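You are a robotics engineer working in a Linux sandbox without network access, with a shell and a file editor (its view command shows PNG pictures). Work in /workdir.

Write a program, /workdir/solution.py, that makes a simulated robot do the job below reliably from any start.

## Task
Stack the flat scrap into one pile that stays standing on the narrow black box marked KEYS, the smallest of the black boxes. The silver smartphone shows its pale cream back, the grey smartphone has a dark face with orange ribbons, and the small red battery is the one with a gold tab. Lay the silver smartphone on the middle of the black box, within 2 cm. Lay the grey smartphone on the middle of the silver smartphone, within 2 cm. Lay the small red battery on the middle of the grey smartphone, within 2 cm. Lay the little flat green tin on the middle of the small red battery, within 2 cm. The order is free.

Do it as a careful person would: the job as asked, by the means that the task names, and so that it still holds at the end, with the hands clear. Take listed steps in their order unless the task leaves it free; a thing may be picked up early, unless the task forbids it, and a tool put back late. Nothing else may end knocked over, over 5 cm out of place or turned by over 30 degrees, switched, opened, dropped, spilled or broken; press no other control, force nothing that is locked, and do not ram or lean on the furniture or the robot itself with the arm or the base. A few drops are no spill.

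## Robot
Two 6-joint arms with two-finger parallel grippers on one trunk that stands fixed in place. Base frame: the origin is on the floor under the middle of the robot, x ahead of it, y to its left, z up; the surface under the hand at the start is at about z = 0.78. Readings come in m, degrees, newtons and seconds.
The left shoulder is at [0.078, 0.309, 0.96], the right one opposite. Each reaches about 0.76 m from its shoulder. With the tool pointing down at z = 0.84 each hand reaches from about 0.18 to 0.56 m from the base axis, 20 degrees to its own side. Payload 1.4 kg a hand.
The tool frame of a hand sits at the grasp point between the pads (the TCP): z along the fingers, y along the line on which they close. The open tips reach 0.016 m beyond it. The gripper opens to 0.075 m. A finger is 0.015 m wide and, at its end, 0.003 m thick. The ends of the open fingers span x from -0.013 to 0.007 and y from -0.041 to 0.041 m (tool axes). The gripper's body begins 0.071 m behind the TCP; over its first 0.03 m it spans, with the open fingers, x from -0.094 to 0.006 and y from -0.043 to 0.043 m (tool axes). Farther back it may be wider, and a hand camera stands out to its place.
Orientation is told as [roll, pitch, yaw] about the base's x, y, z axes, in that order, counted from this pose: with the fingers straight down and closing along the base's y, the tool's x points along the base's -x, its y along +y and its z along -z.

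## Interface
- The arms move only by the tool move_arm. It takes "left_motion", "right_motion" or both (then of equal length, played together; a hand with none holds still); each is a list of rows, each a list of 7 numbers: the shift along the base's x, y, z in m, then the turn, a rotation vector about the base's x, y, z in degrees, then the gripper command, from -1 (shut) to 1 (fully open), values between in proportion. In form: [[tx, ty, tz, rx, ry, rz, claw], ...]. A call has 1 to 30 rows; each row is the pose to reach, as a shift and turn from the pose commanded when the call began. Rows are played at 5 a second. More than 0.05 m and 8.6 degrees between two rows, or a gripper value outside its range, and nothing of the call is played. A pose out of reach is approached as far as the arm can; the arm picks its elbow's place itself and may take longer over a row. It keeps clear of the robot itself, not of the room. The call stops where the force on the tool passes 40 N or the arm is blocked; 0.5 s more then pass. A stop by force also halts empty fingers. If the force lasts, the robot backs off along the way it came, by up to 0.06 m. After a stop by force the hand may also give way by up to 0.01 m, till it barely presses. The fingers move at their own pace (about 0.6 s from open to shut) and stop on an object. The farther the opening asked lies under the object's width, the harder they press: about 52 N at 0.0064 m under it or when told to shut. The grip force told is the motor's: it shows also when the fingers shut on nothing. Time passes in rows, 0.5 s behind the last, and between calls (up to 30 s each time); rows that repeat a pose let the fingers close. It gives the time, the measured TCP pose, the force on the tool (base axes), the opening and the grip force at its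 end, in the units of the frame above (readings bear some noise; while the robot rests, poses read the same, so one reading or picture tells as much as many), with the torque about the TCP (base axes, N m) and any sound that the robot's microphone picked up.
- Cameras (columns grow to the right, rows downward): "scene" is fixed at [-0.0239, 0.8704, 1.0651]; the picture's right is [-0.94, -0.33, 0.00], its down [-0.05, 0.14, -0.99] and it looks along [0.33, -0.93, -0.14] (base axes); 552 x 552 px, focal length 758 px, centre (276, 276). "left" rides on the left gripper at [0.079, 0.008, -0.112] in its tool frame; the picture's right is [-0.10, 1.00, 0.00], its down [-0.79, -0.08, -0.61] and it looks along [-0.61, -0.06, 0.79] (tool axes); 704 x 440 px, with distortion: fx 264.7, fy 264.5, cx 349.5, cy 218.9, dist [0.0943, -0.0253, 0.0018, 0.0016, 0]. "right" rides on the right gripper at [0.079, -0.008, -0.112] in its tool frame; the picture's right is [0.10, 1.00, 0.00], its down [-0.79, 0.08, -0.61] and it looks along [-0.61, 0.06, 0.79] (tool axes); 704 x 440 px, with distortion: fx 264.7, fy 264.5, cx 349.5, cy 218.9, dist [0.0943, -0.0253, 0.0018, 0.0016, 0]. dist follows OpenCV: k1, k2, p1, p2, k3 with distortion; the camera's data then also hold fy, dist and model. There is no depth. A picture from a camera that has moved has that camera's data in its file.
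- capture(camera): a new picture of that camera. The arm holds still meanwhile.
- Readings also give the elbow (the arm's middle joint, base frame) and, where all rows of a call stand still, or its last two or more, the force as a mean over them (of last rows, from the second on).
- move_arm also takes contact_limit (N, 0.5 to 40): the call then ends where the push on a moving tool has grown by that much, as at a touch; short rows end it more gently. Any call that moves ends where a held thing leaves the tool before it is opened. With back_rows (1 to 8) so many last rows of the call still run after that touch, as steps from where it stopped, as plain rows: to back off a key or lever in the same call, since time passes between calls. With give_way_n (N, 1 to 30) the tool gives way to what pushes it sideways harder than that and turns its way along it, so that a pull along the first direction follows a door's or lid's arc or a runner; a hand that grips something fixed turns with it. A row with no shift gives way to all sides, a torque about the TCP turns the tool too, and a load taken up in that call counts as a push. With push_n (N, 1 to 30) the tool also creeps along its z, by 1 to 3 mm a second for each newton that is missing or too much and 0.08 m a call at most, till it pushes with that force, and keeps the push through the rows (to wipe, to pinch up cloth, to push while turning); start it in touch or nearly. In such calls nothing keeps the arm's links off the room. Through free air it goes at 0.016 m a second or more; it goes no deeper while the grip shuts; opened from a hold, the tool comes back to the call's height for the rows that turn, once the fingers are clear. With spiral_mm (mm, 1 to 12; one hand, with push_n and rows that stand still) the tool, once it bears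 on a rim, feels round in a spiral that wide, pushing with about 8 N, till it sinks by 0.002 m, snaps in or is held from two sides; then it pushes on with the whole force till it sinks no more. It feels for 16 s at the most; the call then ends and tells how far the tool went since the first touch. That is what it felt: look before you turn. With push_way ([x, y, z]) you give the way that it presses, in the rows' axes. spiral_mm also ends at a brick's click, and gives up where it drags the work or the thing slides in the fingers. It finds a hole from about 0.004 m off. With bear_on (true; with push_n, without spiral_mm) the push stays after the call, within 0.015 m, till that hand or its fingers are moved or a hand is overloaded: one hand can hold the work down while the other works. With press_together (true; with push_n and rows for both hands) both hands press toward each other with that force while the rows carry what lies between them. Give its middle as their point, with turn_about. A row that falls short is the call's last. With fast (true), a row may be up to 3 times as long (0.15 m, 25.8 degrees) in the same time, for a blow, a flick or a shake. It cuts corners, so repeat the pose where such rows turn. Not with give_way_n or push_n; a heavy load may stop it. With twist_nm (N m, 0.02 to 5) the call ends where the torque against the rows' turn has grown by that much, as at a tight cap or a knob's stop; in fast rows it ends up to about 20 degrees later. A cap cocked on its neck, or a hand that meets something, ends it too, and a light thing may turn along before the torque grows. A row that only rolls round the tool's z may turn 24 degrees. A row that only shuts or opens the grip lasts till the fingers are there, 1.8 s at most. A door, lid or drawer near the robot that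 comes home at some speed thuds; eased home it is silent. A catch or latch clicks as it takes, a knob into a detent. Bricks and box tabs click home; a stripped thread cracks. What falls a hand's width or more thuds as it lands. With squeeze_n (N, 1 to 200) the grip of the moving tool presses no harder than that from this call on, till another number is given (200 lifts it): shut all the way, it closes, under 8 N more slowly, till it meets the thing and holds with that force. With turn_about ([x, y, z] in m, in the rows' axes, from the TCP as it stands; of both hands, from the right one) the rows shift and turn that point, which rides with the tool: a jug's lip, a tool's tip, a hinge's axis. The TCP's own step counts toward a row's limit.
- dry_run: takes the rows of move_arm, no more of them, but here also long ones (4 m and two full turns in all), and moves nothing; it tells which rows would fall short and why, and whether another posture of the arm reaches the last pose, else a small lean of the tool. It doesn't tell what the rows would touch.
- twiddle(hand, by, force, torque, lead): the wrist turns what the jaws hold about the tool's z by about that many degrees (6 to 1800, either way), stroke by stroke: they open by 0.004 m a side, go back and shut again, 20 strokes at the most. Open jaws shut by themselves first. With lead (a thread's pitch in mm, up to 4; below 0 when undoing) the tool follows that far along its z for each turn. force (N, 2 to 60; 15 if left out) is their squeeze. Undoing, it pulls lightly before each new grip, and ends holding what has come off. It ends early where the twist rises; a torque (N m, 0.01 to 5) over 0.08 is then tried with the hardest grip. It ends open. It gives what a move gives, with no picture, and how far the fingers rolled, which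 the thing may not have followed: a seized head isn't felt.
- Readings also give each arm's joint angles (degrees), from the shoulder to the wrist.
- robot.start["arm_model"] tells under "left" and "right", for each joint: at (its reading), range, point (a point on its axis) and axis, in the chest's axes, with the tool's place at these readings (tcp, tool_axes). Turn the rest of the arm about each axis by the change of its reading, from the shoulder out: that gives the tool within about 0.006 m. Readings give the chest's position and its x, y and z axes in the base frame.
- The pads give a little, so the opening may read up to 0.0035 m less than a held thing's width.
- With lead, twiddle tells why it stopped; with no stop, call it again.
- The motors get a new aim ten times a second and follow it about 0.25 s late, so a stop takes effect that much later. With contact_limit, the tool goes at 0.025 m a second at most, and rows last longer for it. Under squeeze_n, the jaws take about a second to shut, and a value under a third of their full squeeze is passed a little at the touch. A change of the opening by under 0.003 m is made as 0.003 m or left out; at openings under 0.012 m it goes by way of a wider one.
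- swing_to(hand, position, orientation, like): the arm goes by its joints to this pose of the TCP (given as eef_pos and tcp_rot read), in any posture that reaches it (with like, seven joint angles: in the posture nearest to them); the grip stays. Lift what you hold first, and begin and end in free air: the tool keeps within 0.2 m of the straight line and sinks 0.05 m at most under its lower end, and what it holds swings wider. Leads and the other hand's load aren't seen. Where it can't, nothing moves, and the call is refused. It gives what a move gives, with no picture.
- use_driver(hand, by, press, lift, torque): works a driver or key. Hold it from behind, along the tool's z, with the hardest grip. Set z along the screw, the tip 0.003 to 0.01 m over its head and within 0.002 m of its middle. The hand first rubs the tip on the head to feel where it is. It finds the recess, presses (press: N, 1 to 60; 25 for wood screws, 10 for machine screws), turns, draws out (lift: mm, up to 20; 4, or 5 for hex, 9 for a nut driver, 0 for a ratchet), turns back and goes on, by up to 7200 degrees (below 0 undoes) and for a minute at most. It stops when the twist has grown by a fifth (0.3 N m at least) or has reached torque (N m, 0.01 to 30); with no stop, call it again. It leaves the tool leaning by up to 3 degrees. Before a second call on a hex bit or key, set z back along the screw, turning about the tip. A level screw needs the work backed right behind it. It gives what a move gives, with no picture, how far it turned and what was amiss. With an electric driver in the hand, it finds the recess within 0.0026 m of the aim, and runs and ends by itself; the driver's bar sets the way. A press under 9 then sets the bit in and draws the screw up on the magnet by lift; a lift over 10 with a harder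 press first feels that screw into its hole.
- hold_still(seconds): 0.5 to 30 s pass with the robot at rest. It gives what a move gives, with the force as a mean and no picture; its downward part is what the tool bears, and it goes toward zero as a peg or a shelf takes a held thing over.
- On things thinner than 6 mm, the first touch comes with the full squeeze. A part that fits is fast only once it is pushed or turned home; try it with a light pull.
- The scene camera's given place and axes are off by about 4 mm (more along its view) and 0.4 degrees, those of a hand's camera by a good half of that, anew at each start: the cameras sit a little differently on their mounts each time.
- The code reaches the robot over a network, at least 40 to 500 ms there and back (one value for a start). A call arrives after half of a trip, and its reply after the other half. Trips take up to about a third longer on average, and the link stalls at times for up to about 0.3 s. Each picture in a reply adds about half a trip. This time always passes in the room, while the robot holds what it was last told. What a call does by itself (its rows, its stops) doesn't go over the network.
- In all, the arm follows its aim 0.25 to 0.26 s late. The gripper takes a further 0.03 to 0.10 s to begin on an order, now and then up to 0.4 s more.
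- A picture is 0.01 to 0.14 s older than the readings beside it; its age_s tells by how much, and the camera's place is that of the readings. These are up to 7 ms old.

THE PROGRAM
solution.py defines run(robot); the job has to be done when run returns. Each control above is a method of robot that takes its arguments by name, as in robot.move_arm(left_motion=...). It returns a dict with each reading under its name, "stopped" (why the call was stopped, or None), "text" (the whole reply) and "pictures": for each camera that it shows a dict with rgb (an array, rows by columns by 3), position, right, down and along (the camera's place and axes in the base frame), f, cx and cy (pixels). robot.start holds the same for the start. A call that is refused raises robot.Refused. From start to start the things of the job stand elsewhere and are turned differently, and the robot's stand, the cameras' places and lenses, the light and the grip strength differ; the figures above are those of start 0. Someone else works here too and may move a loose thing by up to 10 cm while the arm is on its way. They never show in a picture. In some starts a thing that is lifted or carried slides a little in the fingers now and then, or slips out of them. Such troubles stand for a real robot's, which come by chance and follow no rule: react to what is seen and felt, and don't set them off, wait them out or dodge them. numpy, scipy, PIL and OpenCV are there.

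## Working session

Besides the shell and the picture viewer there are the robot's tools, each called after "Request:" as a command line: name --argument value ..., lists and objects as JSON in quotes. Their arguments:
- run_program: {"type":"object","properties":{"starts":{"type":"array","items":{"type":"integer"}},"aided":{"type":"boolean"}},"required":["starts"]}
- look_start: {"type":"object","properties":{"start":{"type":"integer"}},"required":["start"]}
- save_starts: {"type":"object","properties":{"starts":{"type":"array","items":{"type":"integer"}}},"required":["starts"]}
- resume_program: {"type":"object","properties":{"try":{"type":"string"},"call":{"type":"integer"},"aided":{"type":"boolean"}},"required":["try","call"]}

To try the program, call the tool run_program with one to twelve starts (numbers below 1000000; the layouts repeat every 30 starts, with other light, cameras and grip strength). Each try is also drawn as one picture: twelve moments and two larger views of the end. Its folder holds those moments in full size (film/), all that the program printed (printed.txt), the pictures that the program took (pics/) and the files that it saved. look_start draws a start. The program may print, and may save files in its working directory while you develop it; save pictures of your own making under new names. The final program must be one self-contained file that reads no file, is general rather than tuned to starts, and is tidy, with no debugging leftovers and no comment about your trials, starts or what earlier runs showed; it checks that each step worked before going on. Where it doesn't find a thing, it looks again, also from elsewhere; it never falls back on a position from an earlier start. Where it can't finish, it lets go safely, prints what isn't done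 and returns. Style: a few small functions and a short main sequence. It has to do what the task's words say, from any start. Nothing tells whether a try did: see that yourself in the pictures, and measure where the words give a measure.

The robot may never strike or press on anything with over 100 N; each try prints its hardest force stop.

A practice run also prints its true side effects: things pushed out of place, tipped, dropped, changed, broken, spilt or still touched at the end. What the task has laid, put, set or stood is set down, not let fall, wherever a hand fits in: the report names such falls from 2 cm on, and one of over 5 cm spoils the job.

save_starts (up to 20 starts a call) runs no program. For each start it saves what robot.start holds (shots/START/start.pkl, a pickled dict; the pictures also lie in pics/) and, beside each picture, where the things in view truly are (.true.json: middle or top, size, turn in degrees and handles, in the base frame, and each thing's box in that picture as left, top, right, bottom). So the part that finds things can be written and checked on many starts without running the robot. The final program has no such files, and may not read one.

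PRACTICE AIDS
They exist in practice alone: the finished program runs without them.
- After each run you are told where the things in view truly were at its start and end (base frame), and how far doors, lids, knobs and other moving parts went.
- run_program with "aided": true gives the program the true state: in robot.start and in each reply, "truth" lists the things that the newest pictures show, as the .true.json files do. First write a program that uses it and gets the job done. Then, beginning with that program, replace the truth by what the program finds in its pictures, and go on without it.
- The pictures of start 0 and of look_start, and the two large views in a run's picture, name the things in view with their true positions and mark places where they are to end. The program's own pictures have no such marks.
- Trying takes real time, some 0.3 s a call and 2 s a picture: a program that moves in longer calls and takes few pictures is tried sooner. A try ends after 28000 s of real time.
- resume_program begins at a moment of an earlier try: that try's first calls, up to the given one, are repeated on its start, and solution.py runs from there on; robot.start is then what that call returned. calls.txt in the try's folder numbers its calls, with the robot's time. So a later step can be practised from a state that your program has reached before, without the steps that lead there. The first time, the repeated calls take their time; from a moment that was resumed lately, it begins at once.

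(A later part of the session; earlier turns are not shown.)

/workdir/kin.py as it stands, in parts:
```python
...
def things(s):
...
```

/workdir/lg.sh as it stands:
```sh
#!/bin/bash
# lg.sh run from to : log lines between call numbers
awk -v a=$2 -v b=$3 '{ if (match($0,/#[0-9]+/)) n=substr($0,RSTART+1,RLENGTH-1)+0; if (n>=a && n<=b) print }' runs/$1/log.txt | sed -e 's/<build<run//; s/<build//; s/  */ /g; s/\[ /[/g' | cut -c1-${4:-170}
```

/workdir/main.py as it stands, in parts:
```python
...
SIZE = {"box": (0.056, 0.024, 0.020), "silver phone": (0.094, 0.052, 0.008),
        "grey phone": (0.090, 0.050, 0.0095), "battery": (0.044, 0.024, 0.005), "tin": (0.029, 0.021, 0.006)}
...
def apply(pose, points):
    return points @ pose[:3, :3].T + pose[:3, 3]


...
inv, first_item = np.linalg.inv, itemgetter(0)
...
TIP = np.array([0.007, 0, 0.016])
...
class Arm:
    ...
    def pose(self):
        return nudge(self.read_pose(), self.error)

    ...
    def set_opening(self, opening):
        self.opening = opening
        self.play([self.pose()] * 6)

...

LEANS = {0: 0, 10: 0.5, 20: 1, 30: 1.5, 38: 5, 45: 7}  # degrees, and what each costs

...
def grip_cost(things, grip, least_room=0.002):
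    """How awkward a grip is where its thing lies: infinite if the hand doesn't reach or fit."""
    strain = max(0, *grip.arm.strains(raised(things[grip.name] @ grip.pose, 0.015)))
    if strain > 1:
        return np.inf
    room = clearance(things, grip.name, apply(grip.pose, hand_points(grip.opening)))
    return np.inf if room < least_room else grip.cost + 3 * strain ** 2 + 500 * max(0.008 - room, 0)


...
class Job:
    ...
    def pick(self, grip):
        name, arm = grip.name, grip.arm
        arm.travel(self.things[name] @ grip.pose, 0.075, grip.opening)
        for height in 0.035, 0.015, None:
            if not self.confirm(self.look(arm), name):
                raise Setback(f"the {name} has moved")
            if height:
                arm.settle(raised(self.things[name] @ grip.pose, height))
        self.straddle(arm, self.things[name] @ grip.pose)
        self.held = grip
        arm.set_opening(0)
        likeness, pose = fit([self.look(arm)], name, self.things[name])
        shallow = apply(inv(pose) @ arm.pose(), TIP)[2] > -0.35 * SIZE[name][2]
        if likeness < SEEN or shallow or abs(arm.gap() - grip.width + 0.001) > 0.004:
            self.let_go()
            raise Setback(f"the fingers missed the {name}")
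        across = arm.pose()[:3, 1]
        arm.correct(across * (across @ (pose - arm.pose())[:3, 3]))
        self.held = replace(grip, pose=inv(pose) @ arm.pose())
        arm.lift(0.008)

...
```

```bash
cd /workdir && ./lg.sh 013_start32 150 225 200 | grep -v -E "survey|park" | grep -v -E "^(left|right)_" | cut -c1-165
```

```text
 #150 t666.3 l move<settle<pick n2 ask[0.3 1. 4.4] got[-1.8 2. -7.5] rot[0.5 1. 0.3] z23.1 F[-3.5, 2.1, -0.5] o0.066 g0.0
 #151 t667.7 l move<settle<pick n3 ask[2.1 -1. 11.9] got[1. 0.6 7.4] rot[0.3 0.4 0.2] z30.5 F[7.1, -3.6, -1.4] o0.066 g0.0
LOOK #152 specks 806 change[1. -2. -0.1 0.1 0.1 -0.2] err[-2.5 8.5 -7.7 3. 1.6 -0.2] tipz 30.3
 FIT locate<confirm<pick battery s=0.90 own[-0. 0. 0. 0. 0. -0.3] at[604.7 14.8 785. -104.7 0. 0. ]
 #153 t670.3 l move<settle<pick n4 ask[5.4 -2.3 -15.3] got[7.6 -3.9 0.8] rot[-0.6 -1.4 -0. ] z31.2 F[-2.7, 1.2, 0.7] o0.066 g0.0
 #154 t672.0 l move<settle<pick n4 ask[-2.2 1.6 -16.1] got[0.4 -0.4 -14.1] rot[-0.2 -0.7 0. ] z17.1 F[-8.3, 4.6, -0.5] o0.066 g0.1
 #155 t673.2 l move<settle<pick n2 ask[-2.6 2. -2. ] got[-1.6 1.2 -1.8] rot[-0.1 -0.1 -0. ] z15.3 F[1.2, -1.8, 0.8] o0.066 g0.0
LOOK #156 specks 717 change[-1.2 0.1 -0.9 0.2 0.1 -0. ] err[-3.7 8.6 -8.6 3.2 1.7 -0.2] tipz 14.3
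 FIT locate<confirm<pick battery s=0.90 own[0. 0. 0. 0. 0. 0.4] at[604.7 14.8 785. -104.3 0. 0. ]
 #157 t675.4 l lower<straddle<pick n2 ask[3.7 -1.3 -5.7] got[2. -1.1 -6.3] rot[0.2 0.2 -0.3] z8.0 F[-8.3, 4.2, -0.2] o0.066 g0.0
 #158 t676.6 l lower<straddle<pick n2 ask[1.7 -0.2 -3.2] got[0.7 -0.3 -2.7] rot[0.1 0.1 -0.1] z5.3 F[-4.1, 3.1, -0.1] o0.066 g0.0
 #159 t677.9 l lower<straddle<pick n2 ask[1. 0.1 -2.1] got[0.7 0.6 -2.2] rot[0.2 0.2 -0.1] z3.1 F[-7.6, 4.3, 1.2] o0.066 g0.1
 #160 t679.1 l lower<straddle<pick n2 ask[0. 0. -2.] got[0.2 -0.4 0. ] rot[-0.1 -0.1 -0.1] z3.1 F[-1.8, 1.9, 0.7] o0.066 g0.0
 #161 t680.3 l lower<straddle<pick n2 ask[0. 0. -2.] got[0.9 -0.4 0.1] rot[-0. -0.2 0.1] z3.2 F[0.6, -0.9, 0.9] o0.066 g0.1
 #162 t681.5 l lower<straddle<pick n2 ask[0. 0. -2.] got[-0.4 0.1 -4.1] rot[0. 0.1 0. ] z-0.9 F[9.5, -4.7, 1.8] o0.066 g0.0
 #163 t682.9 l lower<straddle<pick n2 ask[0. 0. -2.] got[0.2 0.3 -0.4] rot[0. 0. 0.] z-1.3 F[5.1, -2.4, 3.2] o0.066 g0.1
 #164 t684.0 l lower<straddle<pick n2 ask[0. 0. -2.] got[-0.1 0. -0.1] rot[0. 0. 0.] z-1.4 F[6.9, -3.8, 3.4] o0.066 g0.1
 #165 t685.3 l lower<straddle<pick n2 ask[0. 0. 4.] got[-0.1 0.1 0.2] rot[0. 0. 0.] z-1.2 F[1.5, -1.4, 1.8] o0.066 g0.2
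CORRECT left [0. 0. 1.2] -> [-1. -5. 138.6]
 #166 t686.5 l lift<straddle<pick n2 ask[0. 0. 1.2] got[0. 0. 0.] rot[0. 0. 0.] z0.0 F[0.9, -0.9, 2.2] o0.066 g0.0
 #167 t687.7 l lift<straddle<pick n2 ask[0. 0. 1.2] got[-0.1 0.2 0.2] rot[-0.1 -0.1 -0.1] z0.2 F[3.0, -0.7, 1.8] o0.066 g0.1
 #168 t688.9 l lift<straddle<pick n2 ask[0.1 -0.2 1.2] got[-0.8 0.2 -0.3] rot[0. 0.1 0. ] z-0.1 F[-7.4, 3.3, 0.5] o0.066 g0.0
 #169 t690.1 l lift<straddle<pick n2 ask[0.9 -0.4 1.2] got[2.2 -1.2 3.8] rot[-0.1 -0.2 -0.1] z3.7 F[-8.1, 3.6, 0.5] o0.066 g0.1
 #170 t692.4 l set_opening<pick n6 ask[0. 0. 0.] got[0.7 -0.4 -0.2] rot[-0.2 -0.2 0.2] z3.5 F[-0.2, -0.2, 1.7] o0.0424 g54.0
LOOK #171 specks 665 change[0.4 -0.1 1.9 -0.2 -0.2 -0. ] err[-3.2 8.5 -5.6 3. 1.5 -0.2] tipz 5.4
 FIT pick battery s=0.90 own[0.6 1.1 0. 0. 0. -0.2] at[605.6 14. 785. -104.5 0. 0. ]
CORRECT left [-0. -0.1 0. ] -> [-1.1 -5. 138.6]
 #172 t694.8 l lift<pick n2 ask[0. 0. 4.] got[-1.5 0.4 0.1] rot[0.1 0.3 0.1] z5.5 F[-5.2, 3.1, -0.1] o0.0424 g54.1
 #173 t696.1 l lift<pick n2 ask[1.5 -0.4 4. ] got[0.7 0.1 5.7] rot[0.1 0.3 0.1] z11.2 F[-8.0, 3.8, 0.6] o0.0424 g54.5
 #174 t697.3 l lift<pick n2 ask[0.8 -0.5 4. ] got[-1.1 0.8 -3.8] rot[0.4 0.6 -0. ] z7.4 F[4.6, -2.4, -0.5] o0.0424 g54.7
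 #175 t698.5 l lift<pick n2 ask[1.9 -1.3 4. ] got[1.6 -0.5 2.4] rot[0.2 0.4 0.1] z9.8 F[5.8, -3.6, -0.3] o0.0424 g53.6
 #176 t699.9 l lift<pick n2 ask[0.3 -0.8 4. ] got[3.4 -2.7 8. ] rot[-0.4 -0.6 -0.1] z17.8 F[6.5, -3.5, 1.1] o0.0424 g54.5
 #177 t702.9 l move<travel<carry n8 ask[-15.9 8.4 54.2] got[-17.8 11.4 50.3] rot[0.4 0.7 0.1] z68.1 F[-4.1, 2.4, -1.1] o0.0424 g54.1
 #178 t706.6 l move<travel<carry n14 ask[-90.3 -85.8 3.9] got[-86.3 -84.9 14.2] rot[-0.7 2.6 0.9] z82.3 F[-3.6, 3.1, -0.1] o0.0424 g53.8
LOOK #180 specks 871 change[8.8 2.6 -1. 0.1 -1. 0.3] err[5.5 11. -6.6 3.1 0.5 0.1] tipz 81.2
 FIT locate<watch_hold<aim battery s=0.84 own[-0. -0.1 0. 0. -0. -0.5] at[509.7 -62.4 860.8 -160.6 -1.6 0.1]
 FIT locate<confirm<aim grey phone s=0.74 own[0.7 -1. 0. 0. 0. 0.2] at[425. -53.2 817.5 -41.1 0. 0. ]
 #181 t711.0 l move<travel<carry n6 ask[-78.1 0.3 -9.2] got[-80. -0.3 -21.1] rot[0.6 1.4 -1. ] z60.1 F[6.7, -3.8, 0.4] o0.0424 g53.4
 #183 t713.6 l move<settle<place n2 ask[1.9 0.6 2.8] got[2.1 -1. 3.5] rot[-0.1 -0.2 0. ] z63.6 F[5.1, -3.2, 0.4] o0.0424 g53.7
 #184 t714.9 l move<settle<place n2 ask[-0.2 1.6 -0.7] got[-2.4 2.4 -2.1] rot[0. -0.1 0.1] z61.5 F[0.8, -0.5, 0.0] o0.0424 g54.2
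 #185 t716.2 l move<settle<place n2 ask[2.2 -0.8 1.4] got[0.5 0.3 0.5] rot[-0. -0.1 0.1] z62.0 F[-0.3, 1.1, -1.2] o0.0424 g53.8
 #186 t717.4 l move<settle<place n2 ask[1.7 -1.1 0.9] got[3.7 -3.1 9.5] rot[-0.4 -0.6 0.1] z71.5 F[-2.6, 2.6, -0.2] o0.0424 g54.1
LOOK #187 specks 934 change[1.2 -2.1 -0.2 0.1 -0.2 -0.1] err[6.7 8.9 -6.8 3.2 0.2 -0. ] tipz 71.3
 FIT locate<watch_hold<place battery s=0.85 own[0. -0.1 0. -0. 0. 0.3] at[435.4 -66. 850.9 -160.9 0.6 0.6]
 #188 t720.4 l move<settle<place n4 ask[-3.1 4. -15.4] got[-1.6 1.8 -9.2] rot[-0.3 -0.7 -0.2] z62.1 F[-1.6, -0.2, 0.1] o0.0424 g54.3
 #189 t721.6 l move<settle<place n2 ask[-1.5 2.2 -6.2] got[-1.9 1.9 -6.5] rot[-0. -0.1 -0.1] z55.6 F[-1.2, 0.6, 1.7] o0.0424 g54.1
LOOK #190 specks 877 change[-0.4 -0.6 0.7 0. -0. -0.1] err[6.3 8.3 -6.1 3.2 0.2 -0.1] tipz 56.3
 FIT locate<watch_hold<place battery s=0.84 own[-0.1 -0.3 -0. 0. 0. 0.5] at[431.2 -62.5 835.9 -160.8 0.1 0.1]
 #191 t724.0 l lower<place n2 ask[0.9 0.5 -5.3] got[0.1 0.9 -4.4] rot[0.1 0.3 0.3] z51.9 F[-0.1, 0.5, 2.1] o0.0424 g54.0
 #192 t725.2 l lower<place n2 ask[0.8 -0.4 -3.6] got[0.6 -0.3 -4. ] rot[0. 0. -0.] z47.9 F[-4.3, 2.9, 0.1] o0.0424 g53.6
 #193 t726.5 l lower<place n2 ask[0.2 -0.1 -2. ] got[0.8 0.4 -1.1] rot[-0. -0.1 0. ] z46.8 F[-1.9, 0.0, 1.5] o0.0424 g53.6
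 #194 t727.8 l lower<place n2 ask[0. 0. -2.] got[0.2 0.5 -1.4] rot[-0.1 -0.1 0. ] z45.4 F[-0.4, -1.0, 1.7] o0.0424 g53.8
 #195 t729.0 l lower<place n2 ask[0. 0. -2.] got[0. -0.4 -2.3] rot[0.1 0.1 -0. ] z43.1 F[-0.3, -0.1, 2.2] o0.0424 g54.2
 #196 t730.3 l lower<place n2 ask[0. 0. -2.] got[0.9 -0.5 0. ] rot[-0.1 -0.2 -0. ] z43.1 F[-1.0, 0.4, 2.2] o0.0424 g54.2
 #197 t731.6 l lower<place n2 ask[0. 0. -2.] got[0.9 -1.5 -0.1] rot[-0.4 -0.3 -0.1] z43.0 F[0.9, -1.1, 3.2] o0.0424 g54.0
 #198 t732.9 l lower<place n2 ask[0. 0. -2.] got[1. -0.8 -0.4] rot[-0.4 -0.2 0. ] z42.6 F[2.4, -2.7, 3.3] o0.0424 g53.9
 #199 t734.1 l lower<place n2 ask[0. 0. 6.] got[0.1 0.1 0.2] rot[-0. 0.1 -0.1] z42.8 F[-2.5, 1.6, 1.3] o0.0424 g54.1
 #200 t735.4 l lift<let_go<place n2 ask[0. 0. 1.2] got[0. 0.1 0.1] rot[0. 0. 0.] z42.9 F[-2.9, 1.8, 0.7] o0.0424 g54.3
 #201 t736.7 l lift<let_go<place n2 ask[0. -0.1 1.2] got[-0.1 0.2 0.1] rot[0.1 0. 0. ] z43.0 F[-4.1, 2.4, 0.0] o0.0424 g54.1
 #202 t737.9 l lift<let_go<place n2 ask[0.1 -0.3 1.2] got[-0.6 0.1 0.2] rot[0.3 0.2 0.1] z43.2 F[-3.5, 2.5, 0.5] o0.0424 g54.7
 #203 t739.1 l lift<let_go<place n2 ask[0.7 -0.4 1.2] got[-1.3 1.3 0.1] rot[0.6 0.7 0.1] z43.3 F[-5.3, 3.6, 0.7] o0.0424 g54.1
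 #204 t740.4 l lift<let_go<place n2 ask[2. -1.7 1.2] got[1.5 -1.3 0.1] rot[0.3 0.1 -0.3] z43.4 F[-2.0, 0.7, 0.8] o0.0424 g54.2
 #205 t741.7 l lift<let_go<place n2 ask[0.5 -0.4 1.2] got[1.3 -0.9 0.2] rot[-0.1 -0. -0. ] z43.6 F[2.5, -2.1, 1.4] o0.0424 g54.2
 #206 t743.9 l set_opening<let_go<place n6 ask[0. 0. 0.] got[-1.3 1.2 -1.9] rot[0.2 0.1 0. ] z41.7 F[1.4, -1.3, 0.3] o0.0564 g0.1
 #207 t745.2 l lift<let_go<place n2 ask[0. 0. 4.] got[-1.3 1.3 -0.2] rot[0.3 0.4 -0.1] z41.5 F[-0.9, 1.5, -1.6] o0.0564 g0.1
 #208 t746.4 l lift<let_go<place n2 ask[1.3 -1.3 4. ] got[1.1 -0.9 1.7] rot[0.1 0.2 -0. ] z43.2 F[-1.8, 0.5, -2.8] o0.0564 g0.1
 #209 t747.6 l lift<let_go<place n2 ask[0.2 -0.4 4. ] got[-0.6 0.4 0.8] rot[0.3 0.4 -0.1] z44.0 F[0.2, 0.3, -2.8] o0.0564 g0.0
 #210 t748.8 l lift<let_go<place n2 ask[0.8 -0.8 4. ] got[0.6 -0.8 4.2] rot[0.1 0. -0.1] z48.2 F[1.4, -0.6, -2.0] o0.0564 g0.1
 #211 t750.1 l lift<let_go<place n2 ask[0.2 0. 4. ] got[0.9 0. 2.9] rot[0. 0. 0.] z51.1 F[-1.8, 1.0, -1.4] o0.0564 g0.1
 #212 t751.9 l move<travel<let_go n5 ask[0. 0. 30.] got[0.3 -0.4 30.9] rot[-0.1 -0. -0. ] z82.0 F[-0.1, -1.0, -1.7] o0.0564 g0.1
 REST 2 [0.1 0.2 0.5 -0.1 -0.1 0.1]
LOOK #215 specks 1207 change[-0.6 -0.4 -1.5 -0. 0. 0. ] err[5.7 8. -7.6 3.2 0.3 -0.1] tipz 81.0
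 FIT locate<confirm<place battery s=0.77 own[-3.3 4.8 0. 0. 0. -0.2] at[436.7 -65.4 822.5 -161.3 0. 0. ]
PLAN tin right [-90. -10. 0.] open 0.051 strain [0.2 -0.5 -6. -2.7] [-0.1 -0.2 -5.7 -1.3] to [436.7 -65.4 828.5 -161.3 0. 0. ] cpu 0.2
 #219 t769.9 r move<travel<pick n20 ask[239. 227.3 -109. ] got[238.6 223.5 -107.3] rot[-1.4 -3.1 -1.1] z76.8 F[-4.8, -2.2, -0.5] o0.0512 g0.1
LOOK #221 specks 1040 change[3.4 -3.3 2.8 -0.8 -0.7 -0. ] err[4.3 2.9 3.5 0.8 -2.9 1.1] tipz 79.7
 FIT locate<confirm<pick tin s=0.89 own[0.2 -0.3 0. 0. 0. -0.2] at[514.6 -190.1 786. 158.9 0. 0. ]
 #222 t774.7 r move<settle<pick n7 ask[-3.1 7.4 -44.6] got[-1.7 8.9 -41.9] rot[-0. -0.3 0.9] z37.7 F[-4.6, -0.6, 1.2] o0.0512 g0.1
 #223 t776.0 r move<settle<pick n2 ask[-1.4 -1.5 -2.7] got[-1.1 -0.9 -3. ] rot[0.1 -0.1 0.2] z34.7 F[-3.4, -1.3, 0.1] o0.0512 g0.0
LOOK #224 specks 829 change[0. 1.5 -0.5 -0.1 0. 0.2] err[4.3 4.4 3. 0.8 -2.8 1.4] tipz 34.2
 FIT locate<confirm<pick tin s=0.90 own[0. 0.1 0. 0. 0. -0. ] at[514.6 -190.2 786. 158.9 0. 0. ]
 #225 t778.6 r move<settle<pick n4 ask[-0.4 -2.2 -19.2] got[0.7 -0.7 -17. ] rot[0.2 -0.3 0.3] z17.2 F[-0.2, 1.2, 2.0] o0.0512 g0.1
```

```bash
cd /workdir && export OMP_NUM_THREADS=1 OPENBLAS_NUM_THREADS=1 && python - <<'E'
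s=open('main.py').read()
def rep(a,b,n=1):
    global s
    assert s.count(a)==n,(a,s.count(a)); s=s.replace(a,b)
rep('''        shallow = apply(inv(pose) @ arm.pose(), TIP)[2] > -0.35 * SIZE[name][2]
''','')
rep('''        arm.set_opening(0)
''','''        arm.set_opening(0)
        shallow = apply(inv(self.things[name]) @ arm.pose(), TIP)[2] > -0.35 * SIZE[name][2]
''')
rep('38: 5, 45: 7}','38: 3.2, 45: 5}')
rep('3 * strain ** 2','4 * strain ** 2')
open('main.py','w').write(s)
E
python plantest.py 0 90 | grep -E "FAIL|SPOT|,38|,45"; cat main.py tail.py > solution.py
```

```text
26: sil l 0,0 c0.0 t0 | gre r 180,38 c4.3 t0 | bat l 90,10 c1.0 t-120 | tin r 90,10 c1.0 t180 1s
27: gre r 180,0 c2.6 SPOT[0.35 0.02] | sil l 0,20 c1.0 t180 | gre r 180,0 c0.0 t0 | bat r 90,10 c2.5 t60 | tin r 90,0 c0.5 t0 1s
56: sil l 0,0 c0.0 t0 | gre r 180,38 c4.3 t0 | bat l 90,10 c1.0 t-120 | tin r 90,0 c1.5 t180 1s
57: gre r 180,0 c2.6 SPOT[0.35 0.02] | sil l 0,20 c1.0 t180 | gre r 180,0 c0.0 t0 | bat r 90,10 c2.6 t60 | tin r 90,0 c0.5 t0 1s
86: sil l 0,10 c0.5 t0 | gre r 180,38 c4.3 t0 | bat l 90,10 c1.0 t-120 | tin r 90,10 c1.6 t180 1s
87: gre r 180,0 c2.6 SPOT[0.35 0.02] | sil l 0,30 c1.5 t180 | gre r 180,0 c0.0 t0 | bat r 90,10 c3.1 t60 | tin r 90,0 c0.5 t0 1s
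```

Request:
run_program --starts '[38,40,41,45,47,48,51,53,58,59,86,57]'

```text
start 38: the program ran to its end; ended at 741 s after 413 calls; force stops 0; side effects: none; picture: runs/014_start38/film.png
truly, at the start (base frame, m): old smartphone middle [0.524, 0.101, 0.784], turned -90.0 degrees; spares box middle [0.354, -0.054, 0.79], turned -140.0 degrees; old smartphone middle [0.37, -0.17, 0.783], turned -90.0 degrees; small scrap battery middle [0.505, 0.008, 0.782], turned -90.0 degrees; solder wick tin middle [0.46, -0.125, 0.783], turned 114.0 degrees; phone display middle [0.37, -0.168, 0.795], turned -93.0 degrees; iron cord middle [0.602, -0.302, 0.786]; masking tape roll middle [0.668, 0.349, 0.928], turned 0.0 degrees; charging socket middle [0.605, 0.045, 0.781], turned -80.0 degrees; card reader middle [0.651, 0.318, 0.784], turned -178.0 degrees; SIM adapter middle [0.682, -0.277, 0.781], turned 4.0 degrees; USB cable plug middle [0.668, 0.228, 0.898], turned -92.0 degrees
truly, at the end (base frame, m): old smartphone middle [0.354, -0.052, 0.804], turned 40.0 degrees; spares box middle [0.355, -0.054, 0.79], turned -140.0 degrees; old smartphone middle [0.351, -0.057, 0.811], turned -140.0 degrees; small scrap battery middle [0.342, -0.063, 0.82], turned -81.0 degrees; solder wick tin middle [0.343, -0.063, 0.826], turned 98.0 degrees; iron cord middle [0.602, -0.302, 0.786]; soldering iron middle [0.615, -0.574, 0.811], turned 0.0 degrees; phone display middle [0.354, -0.054, 0.823], turned -143.0 degrees; iron rest middle [0.615, -0.565, 0.8], turned -90.0 degrees; card reader middle [0.651, 0.318, 0.784], turned -178.0 degrees; USB cable plug middle [0.668, 0.228, 0.898], turned -92.0 degrees
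truly, parts that move: station power switch turns from -10 (shut) to 10 (open) degrees: -10 at the start, -10 to -10 on the way, -10 at the end; station heat knob turns from -120 (shut) to 120 (open) degrees: -120 at the start, -120 to -120 on the way, -120 at the end
#53 Setback: the left arm stopped: stopped in row 5 (left hand): the held thing left the tool; the commanded pose 
#173 Setback: the right arm stopped: stopped in row 5 (right hand): the held thing left the tool; the commanded pos
#413 The pile stands.

start 40: the program ran to its end; ended at 506 s after 319 calls; force stops 0; side effects: none; picture: runs/014_start40/film.png
truly, at the start (base frame, m): old smartphone middle [0.413, 0.103, 0.784], turned -90.0 degrees; spares box middle [0.341, -0.065, 0.79], turned 83.0 degrees; old smartphone middle [0.37, -0.17, 0.783], turned -90.0 degrees; small scrap battery middle [0.362, 0.068, 0.782], turned -90.0 degrees; solder wick tin middle [0.495, -0.129, 0.783], turned -170.0 degrees; phone display middle [0.37, -0.168, 0.795], turned -93.0 degrees; iron cord middle [0.602, -0.302, 0.786]; SIM adapter middle [0.682, -0.277, 0.781], turned 4.0 degrees; station heat knob middle [0.699, -0.286, 0.807], turned to -120.0 degrees (shut -120.0, open 120.0); masking tape roll middle [0.668, 0.349, 0.928], turned 0.0 degrees; plastic card middle [0.715, -0.244, 0.78], turned -178.0 degrees; station power switch middle [0.735, -0.27, 0.813], turned to -10.0 degrees (shut -10.0, open 10.0); sticker film middle [0.728, -0.197, 0.781], turned -166.0 degrees
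truly, at the end (base frame, m): old smartphone middle [0.341, -0.067, 0.804], turned -98.0 degrees; spares box middle [0.342, -0.067, 0.79], turned 83.0 degrees; old smartphone middle [0.343, -0.063, 0.811], turned -100.0 degrees; small scrap battery middle [0.339, -0.076, 0.82], turned 141.0 degrees; solder wick tin middle [0.339, -0.076, 0.826], turned -41.0 degrees; iron cord middle [0.602, -0.302, 0.786]; soldering iron middle [0.615, -0.574, 0.811], turned 0.0 degrees; masking tape roll middle [0.668, 0.349, 0.928], turned 0.0 degrees; phone display middle [0.343, -0.062, 0.823], turned -101.0 degrees; iron rest middle [0.615, -0.565, 0.8], turned -90.0 degrees; earphone bud middle [0.646, 0.222, 1.078], turned -91.0 degrees; card reader middle [0.651, 0.318, 0.784], turned -178.0 degrees; USB cable plug middle [0.668, 0.228, 0.898], turned -92.0 degrees
truly, parts that move: station heat knob turns from -120 (shut) to 120 (open) degrees: -120 at the start, -120 to -120 on the way, -120 at the end; station power switch turns from -10 (shut) to 10 (open) degrees: -10 at the start, -10 to -10 on the way, -10 at the end
#319 The pile stands.

start 41: the program ran to its end; ended at 493 s after 347 calls; force stops 0; side effects: none; picture: runs/014_start41/film.png
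truly, at the start (base frame, m): old smartphone middle [0.426, 0.225, 0.784], turned -90.0 degrees; spares box middle [0.331, -0.028, 0.79], turned -53.0 degrees; old smartphone middle [0.37, -0.12, 0.783], turned -90.0 degrees; small scrap battery middle [0.506, 0.066, 0.782], turned -90.0 degrees; solder wick tin middle [0.467, -0.023, 0.783], turned -89.0 degrees; phone display middle [0.37, -0.118, 0.795], turned -93.0 degrees; iron cord middle [0.602, -0.252, 0.786]; masking tape roll middle [0.668, 0.399, 0.928], turned 0.0 degrees; card reader middle [0.651, 0.368, 0.784], turned -178.0 degrees
truly, at the end (base frame, m): old smartphone middle [0.331, -0.027, 0.804], turned -53.0 degrees; spares box middle [0.331, -0.028, 0.79], turned -52.0 degrees; old smartphone middle [0.331, -0.029, 0.811], turned -53.0 degrees; small scrap battery middle [0.337, -0.043, 0.82], turned -174.0 degrees; solder wick tin middle [0.336, -0.044, 0.826], turned 6.0 degrees; soldering iron middle [0.615, -0.524, 0.811], turned 0.0 degrees; iron rest middle [0.615, -0.515, 0.8], turned -90.0 degrees; iron cord middle [0.602, -0.252, 0.786]; USB cable plug middle [0.668, 0.278, 0.898], turned -92.0 degrees; phone display middle [0.331, -0.029, 0.823], turned -55.0 degrees; card reader middle [0.651, 0.368, 0.784], turned -178.0 degrees; speaker board middle [0.575, -0.65, 0.781], turned -90.0 degrees; USB cable middle [0.689, 0.288, 1.101]; USB cable plug middle [0.689, 0.28, 0.863], turned -100.0 degrees
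truly, parts that move: station heat knob turns from -120 (shut) to 120 (open) degrees: -120 at the start, -120 to -120 on the way, -120 at the end; station power switch turns from -10 (shut) to 10 (open) degrees: -10 at the start, -10 to -10 on the way, -10 at the end
#169 Setback: the battery has moved.
#347 The pile stands.

start 45: the program ran to its end; ended at 539 s after 401 calls; force stops 0; side effects: none; picture: runs/014_start45/film.png
truly, at the start (base frame, m): old smartphone middle [0.344, 0.231, 0.784], turned -90.0 degrees; spares box middle [0.354, -0.022, 0.79], turned 46.0 degrees; old smartphone middle [0.32, -0.12, 0.783], turned -90.0 degrees; small scrap battery middle [0.356, 0.083, 0.782], turned -90.0 degrees; solder wick tin middle [0.436, -0.124, 0.783], turned 71.0 degrees; phone display middle [0.32, -0.118, 0.795], turned -93.0 degrees; iron cord middle [0.552, -0.252, 0.786]; masking tape roll middle [0.618, 0.399, 0.928], turned 0.0 degrees; charging socket middle [0.545, 0.276, 0.781], turned -40.0 degrees; card reader middle [0.601, 0.368, 0.784], turned -178.0 degrees; SIM adapter middle [0.632, -0.227, 0.781], turned 4.0 degrees; station heat knob middle [0.649, -0.236, 0.807], turned to -120.0 degrees (shut -120.0, open 120.0); charging socket middle [0.555, 0.095, 0.781], turned -80.0 degrees; USB cable plug middle [0.618, 0.278, 0.898], turned -92.0 degrees; plastic card middle [0.665, -0.194, 0.78], turned -178.0 degrees; station power switch middle [0.685, -0.22, 0.813], turned to -10.0 degrees (shut -10.0, open 10.0)
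truly, at the end (base frame, m): old smartphone middle [0.352, -0.021, 0.804], turned 46.0 degrees; spares box middle [0.354, -0.022, 0.79], turned 46.0 degrees; old smartphone middle [0.352, -0.02, 0.811], turned -137.0 degrees; small scrap battery middle [0.342, -0.03, 0.82], turned -74.0 degrees; solder wick tin middle [0.344, -0.027, 0.826], turned 107.0 degrees; masking tape roll middle [0.618, 0.399, 0.928], turned 0.0 degrees; soldering iron middle [0.565, -0.524, 0.811], turned 0.0 degrees; charging socket middle [0.545, 0.276, 0.781], turned -40.0 degrees; USB cable plug middle [0.618, 0.278, 0.898], turned -92.0 degrees; iron rest middle [0.565, -0.515, 0.8], turned -90.0 degrees; iron cord middle [0.552, -0.252, 0.786]; card reader middle [0.601, 0.368, 0.784], turned -178.0 degrees; USB cable middle [0.639, 0.288, 1.101]; USB cable plug middle [0.639, 0.28, 0.863], turned -100.0 degrees; speaker board middle [0.525, -0.65, 0.781], turned -90.0 degrees; flux syringe middle [0.628, 0.292, 0.789], turned -155.0 degrees
truly, parts that move: station heat knob turns from -120 (shut) to 120 (open) degrees: -120 at the start, -120 to -120 on the way, -120 at the end; station power switch turns from -10 (shut) to 10 (open) degrees: -10 at the start, -10 to -10 on the way, -10 at the end
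#117 Setback: the right arm stopped: stopped in row 6 (right hand): the held thing left the tool; the commanded pos
#167 Setback: the right arm stopped: stopped in row 5 (right hand): the held thing left the tool; the commanded pos
#401 The pile stands.

start 47: the program ran to its end; ended at 452 s after 314 calls; force stops 0; side effects: none; picture: runs/014_start47/film.png
truly, at the start (base frame, m): old smartphone middle [0.496, 0.203, 0.784], turned -90.0 degrees; spares box middle [0.369, -0.07, 0.79], turned -34.0 degrees; old smartphone middle [0.42, -0.17, 0.783], turned -90.0 degrees; small scrap battery middle [0.434, 0.036, 0.782], turned -90.0 degrees; solder wick tin middle [0.539, -0.073, 0.783], turned 27.0 degrees; phone display middle [0.42, -0.168, 0.795], turned -93.0 degrees; iron cord middle [0.652, -0.302, 0.786]
truly, at the end (base frame, m): old smartphone middle [0.372, -0.07, 0.804], turned -35.0 degrees; spares box middle [0.37, -0.07, 0.79], turned -34.0 degrees; old smartphone middle [0.369, -0.071, 0.811], turned 144.0 degrees; small scrap battery middle [0.359, -0.061, 0.82], turned -155.0 degrees; solder wick tin middle [0.357, -0.061, 0.826], turned -32.0 degrees; phone display middle [0.37, -0.071, 0.823], turned 142.0 degrees; iron cord middle [0.652, -0.302, 0.786]
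truly, parts that move: station heat knob turns from -120 (shut) to 120 (open) degrees: -120 at the start, -120 to -120 on the way, -120 at the end; station power switch turns from -10 (shut) to 10 (open) degrees: -10 at the start, -10 to -10 on the way, -10 at the end
#314 The pile stands.

start 48: the program ran to its end; ended at 402 s after 301 calls; force stops 0; side effects: none; picture: runs/014_start48/film.png
truly, at the start (base frame, m): old smartphone middle [0.526, 0.177, 0.784], turned -90.0 degrees; spares box middle [0.408, -0.08, 0.79], turned 166.0 degrees; old smartphone middle [0.37, -0.17, 0.783], turned -90.0 degrees; small scrap battery middle [0.533, 0.089, 0.782], turned -90.0 degrees; solder wick tin middle [0.52, -0.191, 0.783], turned -127.0 degrees; phone display middle [0.37, -0.168, 0.795], turned -93.0 degrees; iron cord middle [0.602, -0.302, 0.786]; SIM adapter middle [0.682, -0.277, 0.781], turned 4.0 degrees; station heat knob middle [0.699, -0.286, 0.807], turned to -120.0 degrees (shut -120.0, open 120.0); masking tape roll middle [0.668, 0.349, 0.928], turned 0.0 degrees; plastic card middle [0.715, -0.244, 0.78], turned -178.0 degrees; sticker film middle [0.728, -0.197, 0.781], turned -166.0 degrees; station power switch middle [0.735, -0.27, 0.813], turned to -10.0 degrees (shut -10.0, open 10.0); SIM adapter middle [0.746, -0.154, 0.78], turned -147.0 degrees
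truly, at the end (base frame, m): old smartphone middle [0.407, -0.079, 0.804], turned -14.0 degrees; spares box middle [0.408, -0.08, 0.79], turned 166.0 degrees; old smartphone middle [0.407, -0.078, 0.811], turned 165.0 degrees; small scrap battery middle [0.397, -0.074, 0.82], turned -134.0 degrees; solder wick tin middle [0.397, -0.074, 0.826], turned -134.0 degrees; phone display middle [0.41, -0.079, 0.823], turned 163.0 degrees; iron cord middle [0.602, -0.302, 0.786]; soldering iron middle [0.615, -0.574, 0.811], turned 0.0 degrees; iron rest middle [0.615, -0.565, 0.8], turned -90.0 degrees; card reader middle [0.651, 0.318, 0.784], turned -178.0 degrees; USB cable plug middle [0.668, 0.228, 0.898], turned -92.0 degrees
truly, parts that move: station heat knob turns from -120 (shut) to 120 (open) degrees: -120 at the start, -120 to -120 on the way, -120 at the end; station power switch turns from -10 (shut) to 10 (open) degrees: -10 at the start, -10 to -10 on the way, -10 at the end
#301 The pile stands.

start 51: the program ran to its end; ended at 539 s after 326 calls; force stops 0; side effects: none; picture: runs/014_start51/film.png
truly, at the start (base frame, m): old smartphone middle [0.346, 0.168, 0.784], turned -90.0 degrees; spares box middle [0.386, -0.055, 0.79], turned 44.0 degrees; old smartphone middle [0.32, -0.17, 0.783], turned -90.0 degrees; small scrap battery middle [0.318, 0.034, 0.782], turned -90.0 degrees; solder wick tin middle [0.471, -0.24, 0.783], turned -28.0 degrees; phone display middle [0.32, -0.168, 0.795], turned -93.0 degrees; iron cord middle [0.552, -0.302, 0.786]; SIM adapter middle [0.632, -0.277, 0.781], turned 4.0 degrees; station heat knob middle [0.649, -0.286, 0.807], turned to -120.0 degrees (shut -120.0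, open 120.0); card reader middle [0.601, 0.318, 0.784], turned -178.0 degrees; charging socket middle [0.545, 0.226, 0.781], turned -40.0 degrees; plastic card middle [0.665, -0.244, 0.78], turned -178.0 degrees; USB cable plug middle [0.618, 0.228, 0.898], turned -92.0 degrees; station power switch middle [0.685, -0.27, 0.813], turned to -10.0 degrees (shut -10.0, open 10.0); sticker film middle [0.678, -0.197, 0.781], turned -166.0 degrees; soldering station middle [0.688, -0.306, 0.805], turned -148.0 degrees
truly, at the end (base frame, m): old smartphone middle [0.385, -0.055, 0.804], turned 44.0 degrees; spares box middle [0.386, -0.056, 0.79], turned 44.0 degrees; old smartphone middle [0.384, -0.056, 0.811], turned -138.0 degrees; small scrap battery middle [0.374, -0.061, 0.82], turned -75.0 degrees; solder wick tin middle [0.374, -0.061, 0.826], turned -77.0 degrees; iron cord middle [0.552, -0.302, 0.786]; soldering iron middle [0.565, -0.574, 0.811], turned 0.0 degrees; iron rest middle [0.565, -0.565, 0.8], turned -90.0 degrees; card reader middle [0.601, 0.318, 0.784], turned -178.0 degrees; phone display middle [0.386, -0.054, 0.823], turned -139.0 degrees; USB cable plug middle [0.639, 0.23, 0.863], turned -100.0 degrees; speaker board middle [0.525, -0.7, 0.781], turned -90.0 degrees; flux syringe middle [0.628, 0.242, 0.789], turned -155.0 degrees; station heat knob middle [0.649, -0.286, 0.807], turned to -120.0 degrees (shut -120.0, open 120.0); SIM adapter middle [0.632, -0.277, 0.781], turned 4.0 degrees; USB cable middle [0.662, 0.234, 1.096]
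truly, parts that move: station heat knob turns from -120 (shut) to 120 (open) degrees: -120 at the start, -120 to -120 on the way, -120 at the end; station power switch turns from -10 (shut) to 10 (open) degrees: -10 at the start, -10 to -10 on the way, -10 at the end
#30 Setback: the silver phone has moved.
#326 The pile stands.

start 53: the program ran to its end; ended at 608 s after 360 calls; force stops 0; side effects: none; picture: runs/014_start53/film.png
truly, at the start (base frame, m): old smartphone middle [0.431, 0.231, 0.784], turned -90.0 degrees; spares box middle [0.323, -0.029, 0.79], turned 58.0 degrees; old smartphone middle [0.37, -0.12, 0.783], turned -90.0 degrees; small scrap battery middle [0.498, 0.106, 0.782], turned -90.0 degrees; solder wick tin middle [0.392, -0.005, 0.783], turned 119.0 degrees; phone display middle [0.37, -0.118, 0.795], turned -93.0 degrees; masking tape roll middle [0.668, 0.399, 0.928], turned 0.0 degrees
truly, at the end (base frame, m): old smartphone middle [0.319, -0.03, 0.804], turned 59.0 degrees; spares box middle [0.32, -0.029, 0.79], turned 59.0 degrees; old smartphone middle [0.321, -0.03, 0.811], turned -124.0 degrees; small scrap battery middle [0.314, -0.037, 0.82], turned -60.0 degrees; solder wick tin middle [0.312, -0.038, 0.826], turned -58.0 degrees; soldering iron middle [0.615, -0.524, 0.811], turned 0.0 degrees; iron rest middle [0.615, -0.515, 0.8], turned -90.0 degrees; iron cord middle [0.602, -0.252, 0.786]; card reader middle [0.651, 0.368, 0.784], turned -178.0 degrees; phone display middle [0.322, -0.028, 0.823], turned -124.0 degrees
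truly, parts that move: station heat knob turns from -120 (shut) to 120 (open) degrees: -120 at the start, -120 to -120 on the way, -120 at the end; station power switch turns from -10 (shut) to 10 (open) degrees: -10 at the start, -10 to -10 on the way, -10 at the end
#55 Setback: the left arm stopped: stopped in row 22 (left hand): the held thing left the tool; the commanded pose
#360 The pile stands.

start 58: the program ran to its end; ended at 419 s after 312 calls; force stops 0; side effects: none; picture: runs/014_start58/film.png
truly, at the start (base frame, m): old smartphone middle [0.511, 0.197, 0.784], turned -90.0 degrees; spares box middle [0.422, -0.018, 0.79], turned -143.0 degrees; old smartphone middle [0.42, -0.17, 0.783], turned -90.0 degrees; small scrap battery middle [0.442, 0.103, 0.782], turned -90.0 degrees; solder wick tin middle [0.482, -0.21, 0.783], turned 54.0 degrees; phone display middle [0.42, -0.168, 0.795], turned -93.0 degrees; iron cord middle [0.652, -0.302, 0.786]; SIM adapter middle [0.732, -0.277, 0.781], turned 4.0 degrees; station heat knob middle [0.749, -0.286, 0.807], turned to -120.0 degrees (shut -120.0, open 120.0)
truly, at the end (base frame, m): old smartphone middle [0.426, -0.02, 0.804], turned -142.0 degrees; spares box middle [0.422, -0.018, 0.79], turned -143.0 degrees; old smartphone middle [0.425, -0.022, 0.811], turned -143.0 degrees; small scrap battery middle [0.415, -0.027, 0.82], turned 127.0 degrees; solder wick tin middle [0.413, -0.027, 0.826], turned 112.0 degrees; iron cord middle [0.652, -0.302, 0.786]
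truly, parts that move: station heat knob turns from -120 (shut) to 120 (open) degrees: -120 at the start, -120 to -120 on the way, -120 at the end; station power switch turns from -10 (shut) to 10 (open) degrees: -10 at the start, -10 to -10 on the way, -10 at the end
#312 The pile stands.

start 59: the program ran to its end; ended at 414 s after 315 calls; force stops 0; side effects: none; picture: runs/014_start59/film.png
truly, at the start (base frame, m): old smartphone middle [0.388, 0.182, 0.784], turned -90.0 degrees; spares box middle [0.369, -0.049, 0.79], turned 161.0 degrees; old smartphone middle [0.37, -0.17, 0.783], turned -90.0 degrees; small scrap battery middle [0.399, 0.049, 0.782], turned -90.0 degrees; solder wick tin middle [0.485, -0.146, 0.783], turned 67.0 degrees; phone display middle [0.37, -0.168, 0.795], turned -93.0 degrees; charging socket middle [0.605, 0.045, 0.781], turned -80.0 degrees; iron cord middle [0.602, -0.302, 0.786]; USB cable plug middle [0.668, 0.228, 0.898], turned -92.0 degrees; USB cable plug middle [0.689, 0.23, 0.863], turned -100.0 degrees; USB cable middle [0.67, 0.232, 1.118]; flux syringe middle [0.678, 0.242, 0.789], turned -155.0 degrees; USB cable middle [0.689, 0.238, 1.101]; USB cable plug middle [0.71, 0.218, 0.859], turned -90.0 degrees; masking tape roll middle [0.668, 0.349, 0.928], turned 0.0 degrees; card reader middle [0.651, 0.318, 0.784], turned -178.0 degrees
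truly, at the end (base frame, m): old smartphone middle [0.371, -0.049, 0.804], turned -154.0 degrees; spares box middle [0.369, -0.049, 0.79], turned 161.0 degrees; old smartphone middle [0.372, -0.049, 0.811], turned -155.0 degrees; small scrap battery middle [0.36, -0.052, 0.82], turned -93.0 degrees; solder wick tin middle [0.358, -0.052, 0.826], turned 86.0 degrees; iron cord middle [0.602, -0.302, 0.786]; soldering iron middle [0.615, -0.574, 0.811], turned 0.0 degrees; phone display middle [0.373, -0.047, 0.823], turned -157.0 degrees; iron rest middle [0.615, -0.565, 0.8], turned -90.0 degrees; card reader middle [0.651, 0.318, 0.784], turned -178.0 degrees
truly, parts that move: station heat knob turns from -120 (shut) to 120 (open) degrees: -120 at the start, -120 to -120 on the way, -120 at the end; station power switch turns from -10 (shut) to 10 (open) degrees: -10 at the start, -10 to -10 on the way, -10 at the end
#315 The pile stands.

start 86: the program ran to its end; ended at 469 s after 310 calls; force stops 0; side effects: none; picture: runs/014_start86/film.png
truly, at the start (base frame, m): old smartphone middle [0.407, 0.117, 0.784], turned -90.0 degrees; spares box middle [0.313, -0.062, 0.79], turned -86.0 degrees; old smartphone middle [0.37, -0.12, 0.783], turned -90.0 degrees; small scrap battery middle [0.482, 0.169, 0.782], turned -90.0 degrees; solder wick tin middle [0.503, -0.148, 0.783], turned -131.0 degrees; phone display middle [0.37, -0.118, 0.795], turned -93.0 degrees; iron cord middle [0.602, -0.252, 0.786]; USB cable plug middle [0.668, 0.278, 0.898], turned -92.0 degrees; USB cable middle [0.67, 0.282, 1.118]; SIM adapter middle [0.682, -0.227, 0.781], turned 4.0 degrees; USB cable middle [0.689, 0.288, 1.101]; station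 heat knob middle [0.699, -0.236, 0.807], turned to -120.0 degrees (shut -120.0, open 120.0); USB cable plug middle [0.689, 0.28, 0.863], turned -100.0 degrees; USB cable middle [0.712, 0.284, 1.096]; plastic card middle [0.715, -0.194, 0.78], turned -178.0 degrees
truly, at the end (base frame, m): old smartphone middle [0.313, -0.06, 0.804], turned -86.0 degrees; spares box middle [0.313, -0.062, 0.79], turned -86.0 degrees; old smartphone middle [0.311, -0.063, 0.811], turned -88.0 degrees; small scrap battery middle [0.309, -0.074, 0.82], turned 154.0 degrees; solder wick tin middle [0.309, -0.074, 0.826], turned -25.0 degrees; soldering iron middle [0.615, -0.524, 0.811], turned 0.0 degrees; phone display middle [0.31, -0.058, 0.823], turned -88.0 degrees; iron rest middle [0.615, -0.515, 0.8], turned -90.0 degrees; iron cord middle [0.602, -0.252, 0.786]; card reader middle [0.651, 0.368, 0.784], turned -178.0 degrees; speaker board middle [0.575, -0.65, 0.781], turned -90.0 degrees
truly, parts that move: station heat knob turns from -120 (shut) to 120 (open) degrees: -120 at the start, -120 to -120 on the way, -120 at the end; station power switch turns from -10 (shut) to 10 (open) degrees: -10 at the start, -10 to -10 on the way, -10 at the end
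#310 The pile stands.

start 57: the program ran to its end; ended at 733 s after 546 calls; force stops 0; side effects: none; picture: runs/014_start57/film.png
truly, at the start (base frame, m): old smartphone middle [0.493, 0.093, 0.784], turned -90.0 degrees; spares box middle [0.312, -0.157, 0.79], turned 81.0 degrees; old smartphone middle [0.37, -0.17, 0.783], turned -90.0 degrees; small scrap battery middle [0.435, -0.007, 0.782], turned -90.0 degrees; solder wick tin middle [0.413, -0.06, 0.783], turned 4.0 degrees; phone display middle [0.37, -0.168, 0.795], turned -93.0 degrees; iron cord middle [0.602, -0.302, 0.786]; masking tape roll middle [0.668, 0.349, 0.928], turned 0.0 degrees; SIM adapter middle [0.682, -0.277, 0.781], turned 4.0 degrees; station heat knob middle [0.699, -0.286, 0.807], turned to -120.0 degrees (shut -120.0, open 120.0); plastic card middle [0.715, -0.244, 0.78], turned -178.0 degrees; card reader middle [0.651, 0.318, 0.784], turned -178.0 degrees; sticker film middle [0.728, -0.197, 0.781], turned -166.0 degrees; station power switch middle [0.735, -0.27, 0.813], turned to -10.0 degrees (shut -10.0, open 10.0); USB cable plug middle [0.668, 0.228, 0.898], turned -92.0 degrees; SIM adapter middle [0.746, -0.154, 0.78], turned -147.0 degrees
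truly, at the end (base frame, m): old smartphone middle [0.309, -0.156, 0.804], turned 51.0 degrees; spares box middle [0.31, -0.157, 0.79], turned 81.0 degrees; old smartphone middle [0.307, -0.158, 0.811], turned 49.0 degrees; small scrap battery middle [0.314, -0.149, 0.82], turned -68.0 degrees; solder wick tin middle [0.315, -0.148, 0.826], turned -69.0 degrees; phone display middle [0.305, -0.159, 0.823], turned 49.0 degrees; iron cord middle [0.602, -0.302, 0.786]; soldering iron middle [0.615, -0.574, 0.811], turned 0.0 degrees; iron rest middle [0.615, -0.565, 0.8], turned -90.0 degrees
truly, parts that move: station heat knob turns from -120 (shut) to 120 (open) degrees: -120 at the start, -120 to -120 on the way, -120 at the end; station power switch turns from -10 (shut) to 10 (open) degrees: -10 at the start, -10 to -10 on the way, -10 at the end
#22 via bench: grey phone
#118 Setback: the silver phone has slid in the fingers.
#216 Setback: the box isn't where the silver phone can be laid on it.
#546 The pile stands.
```

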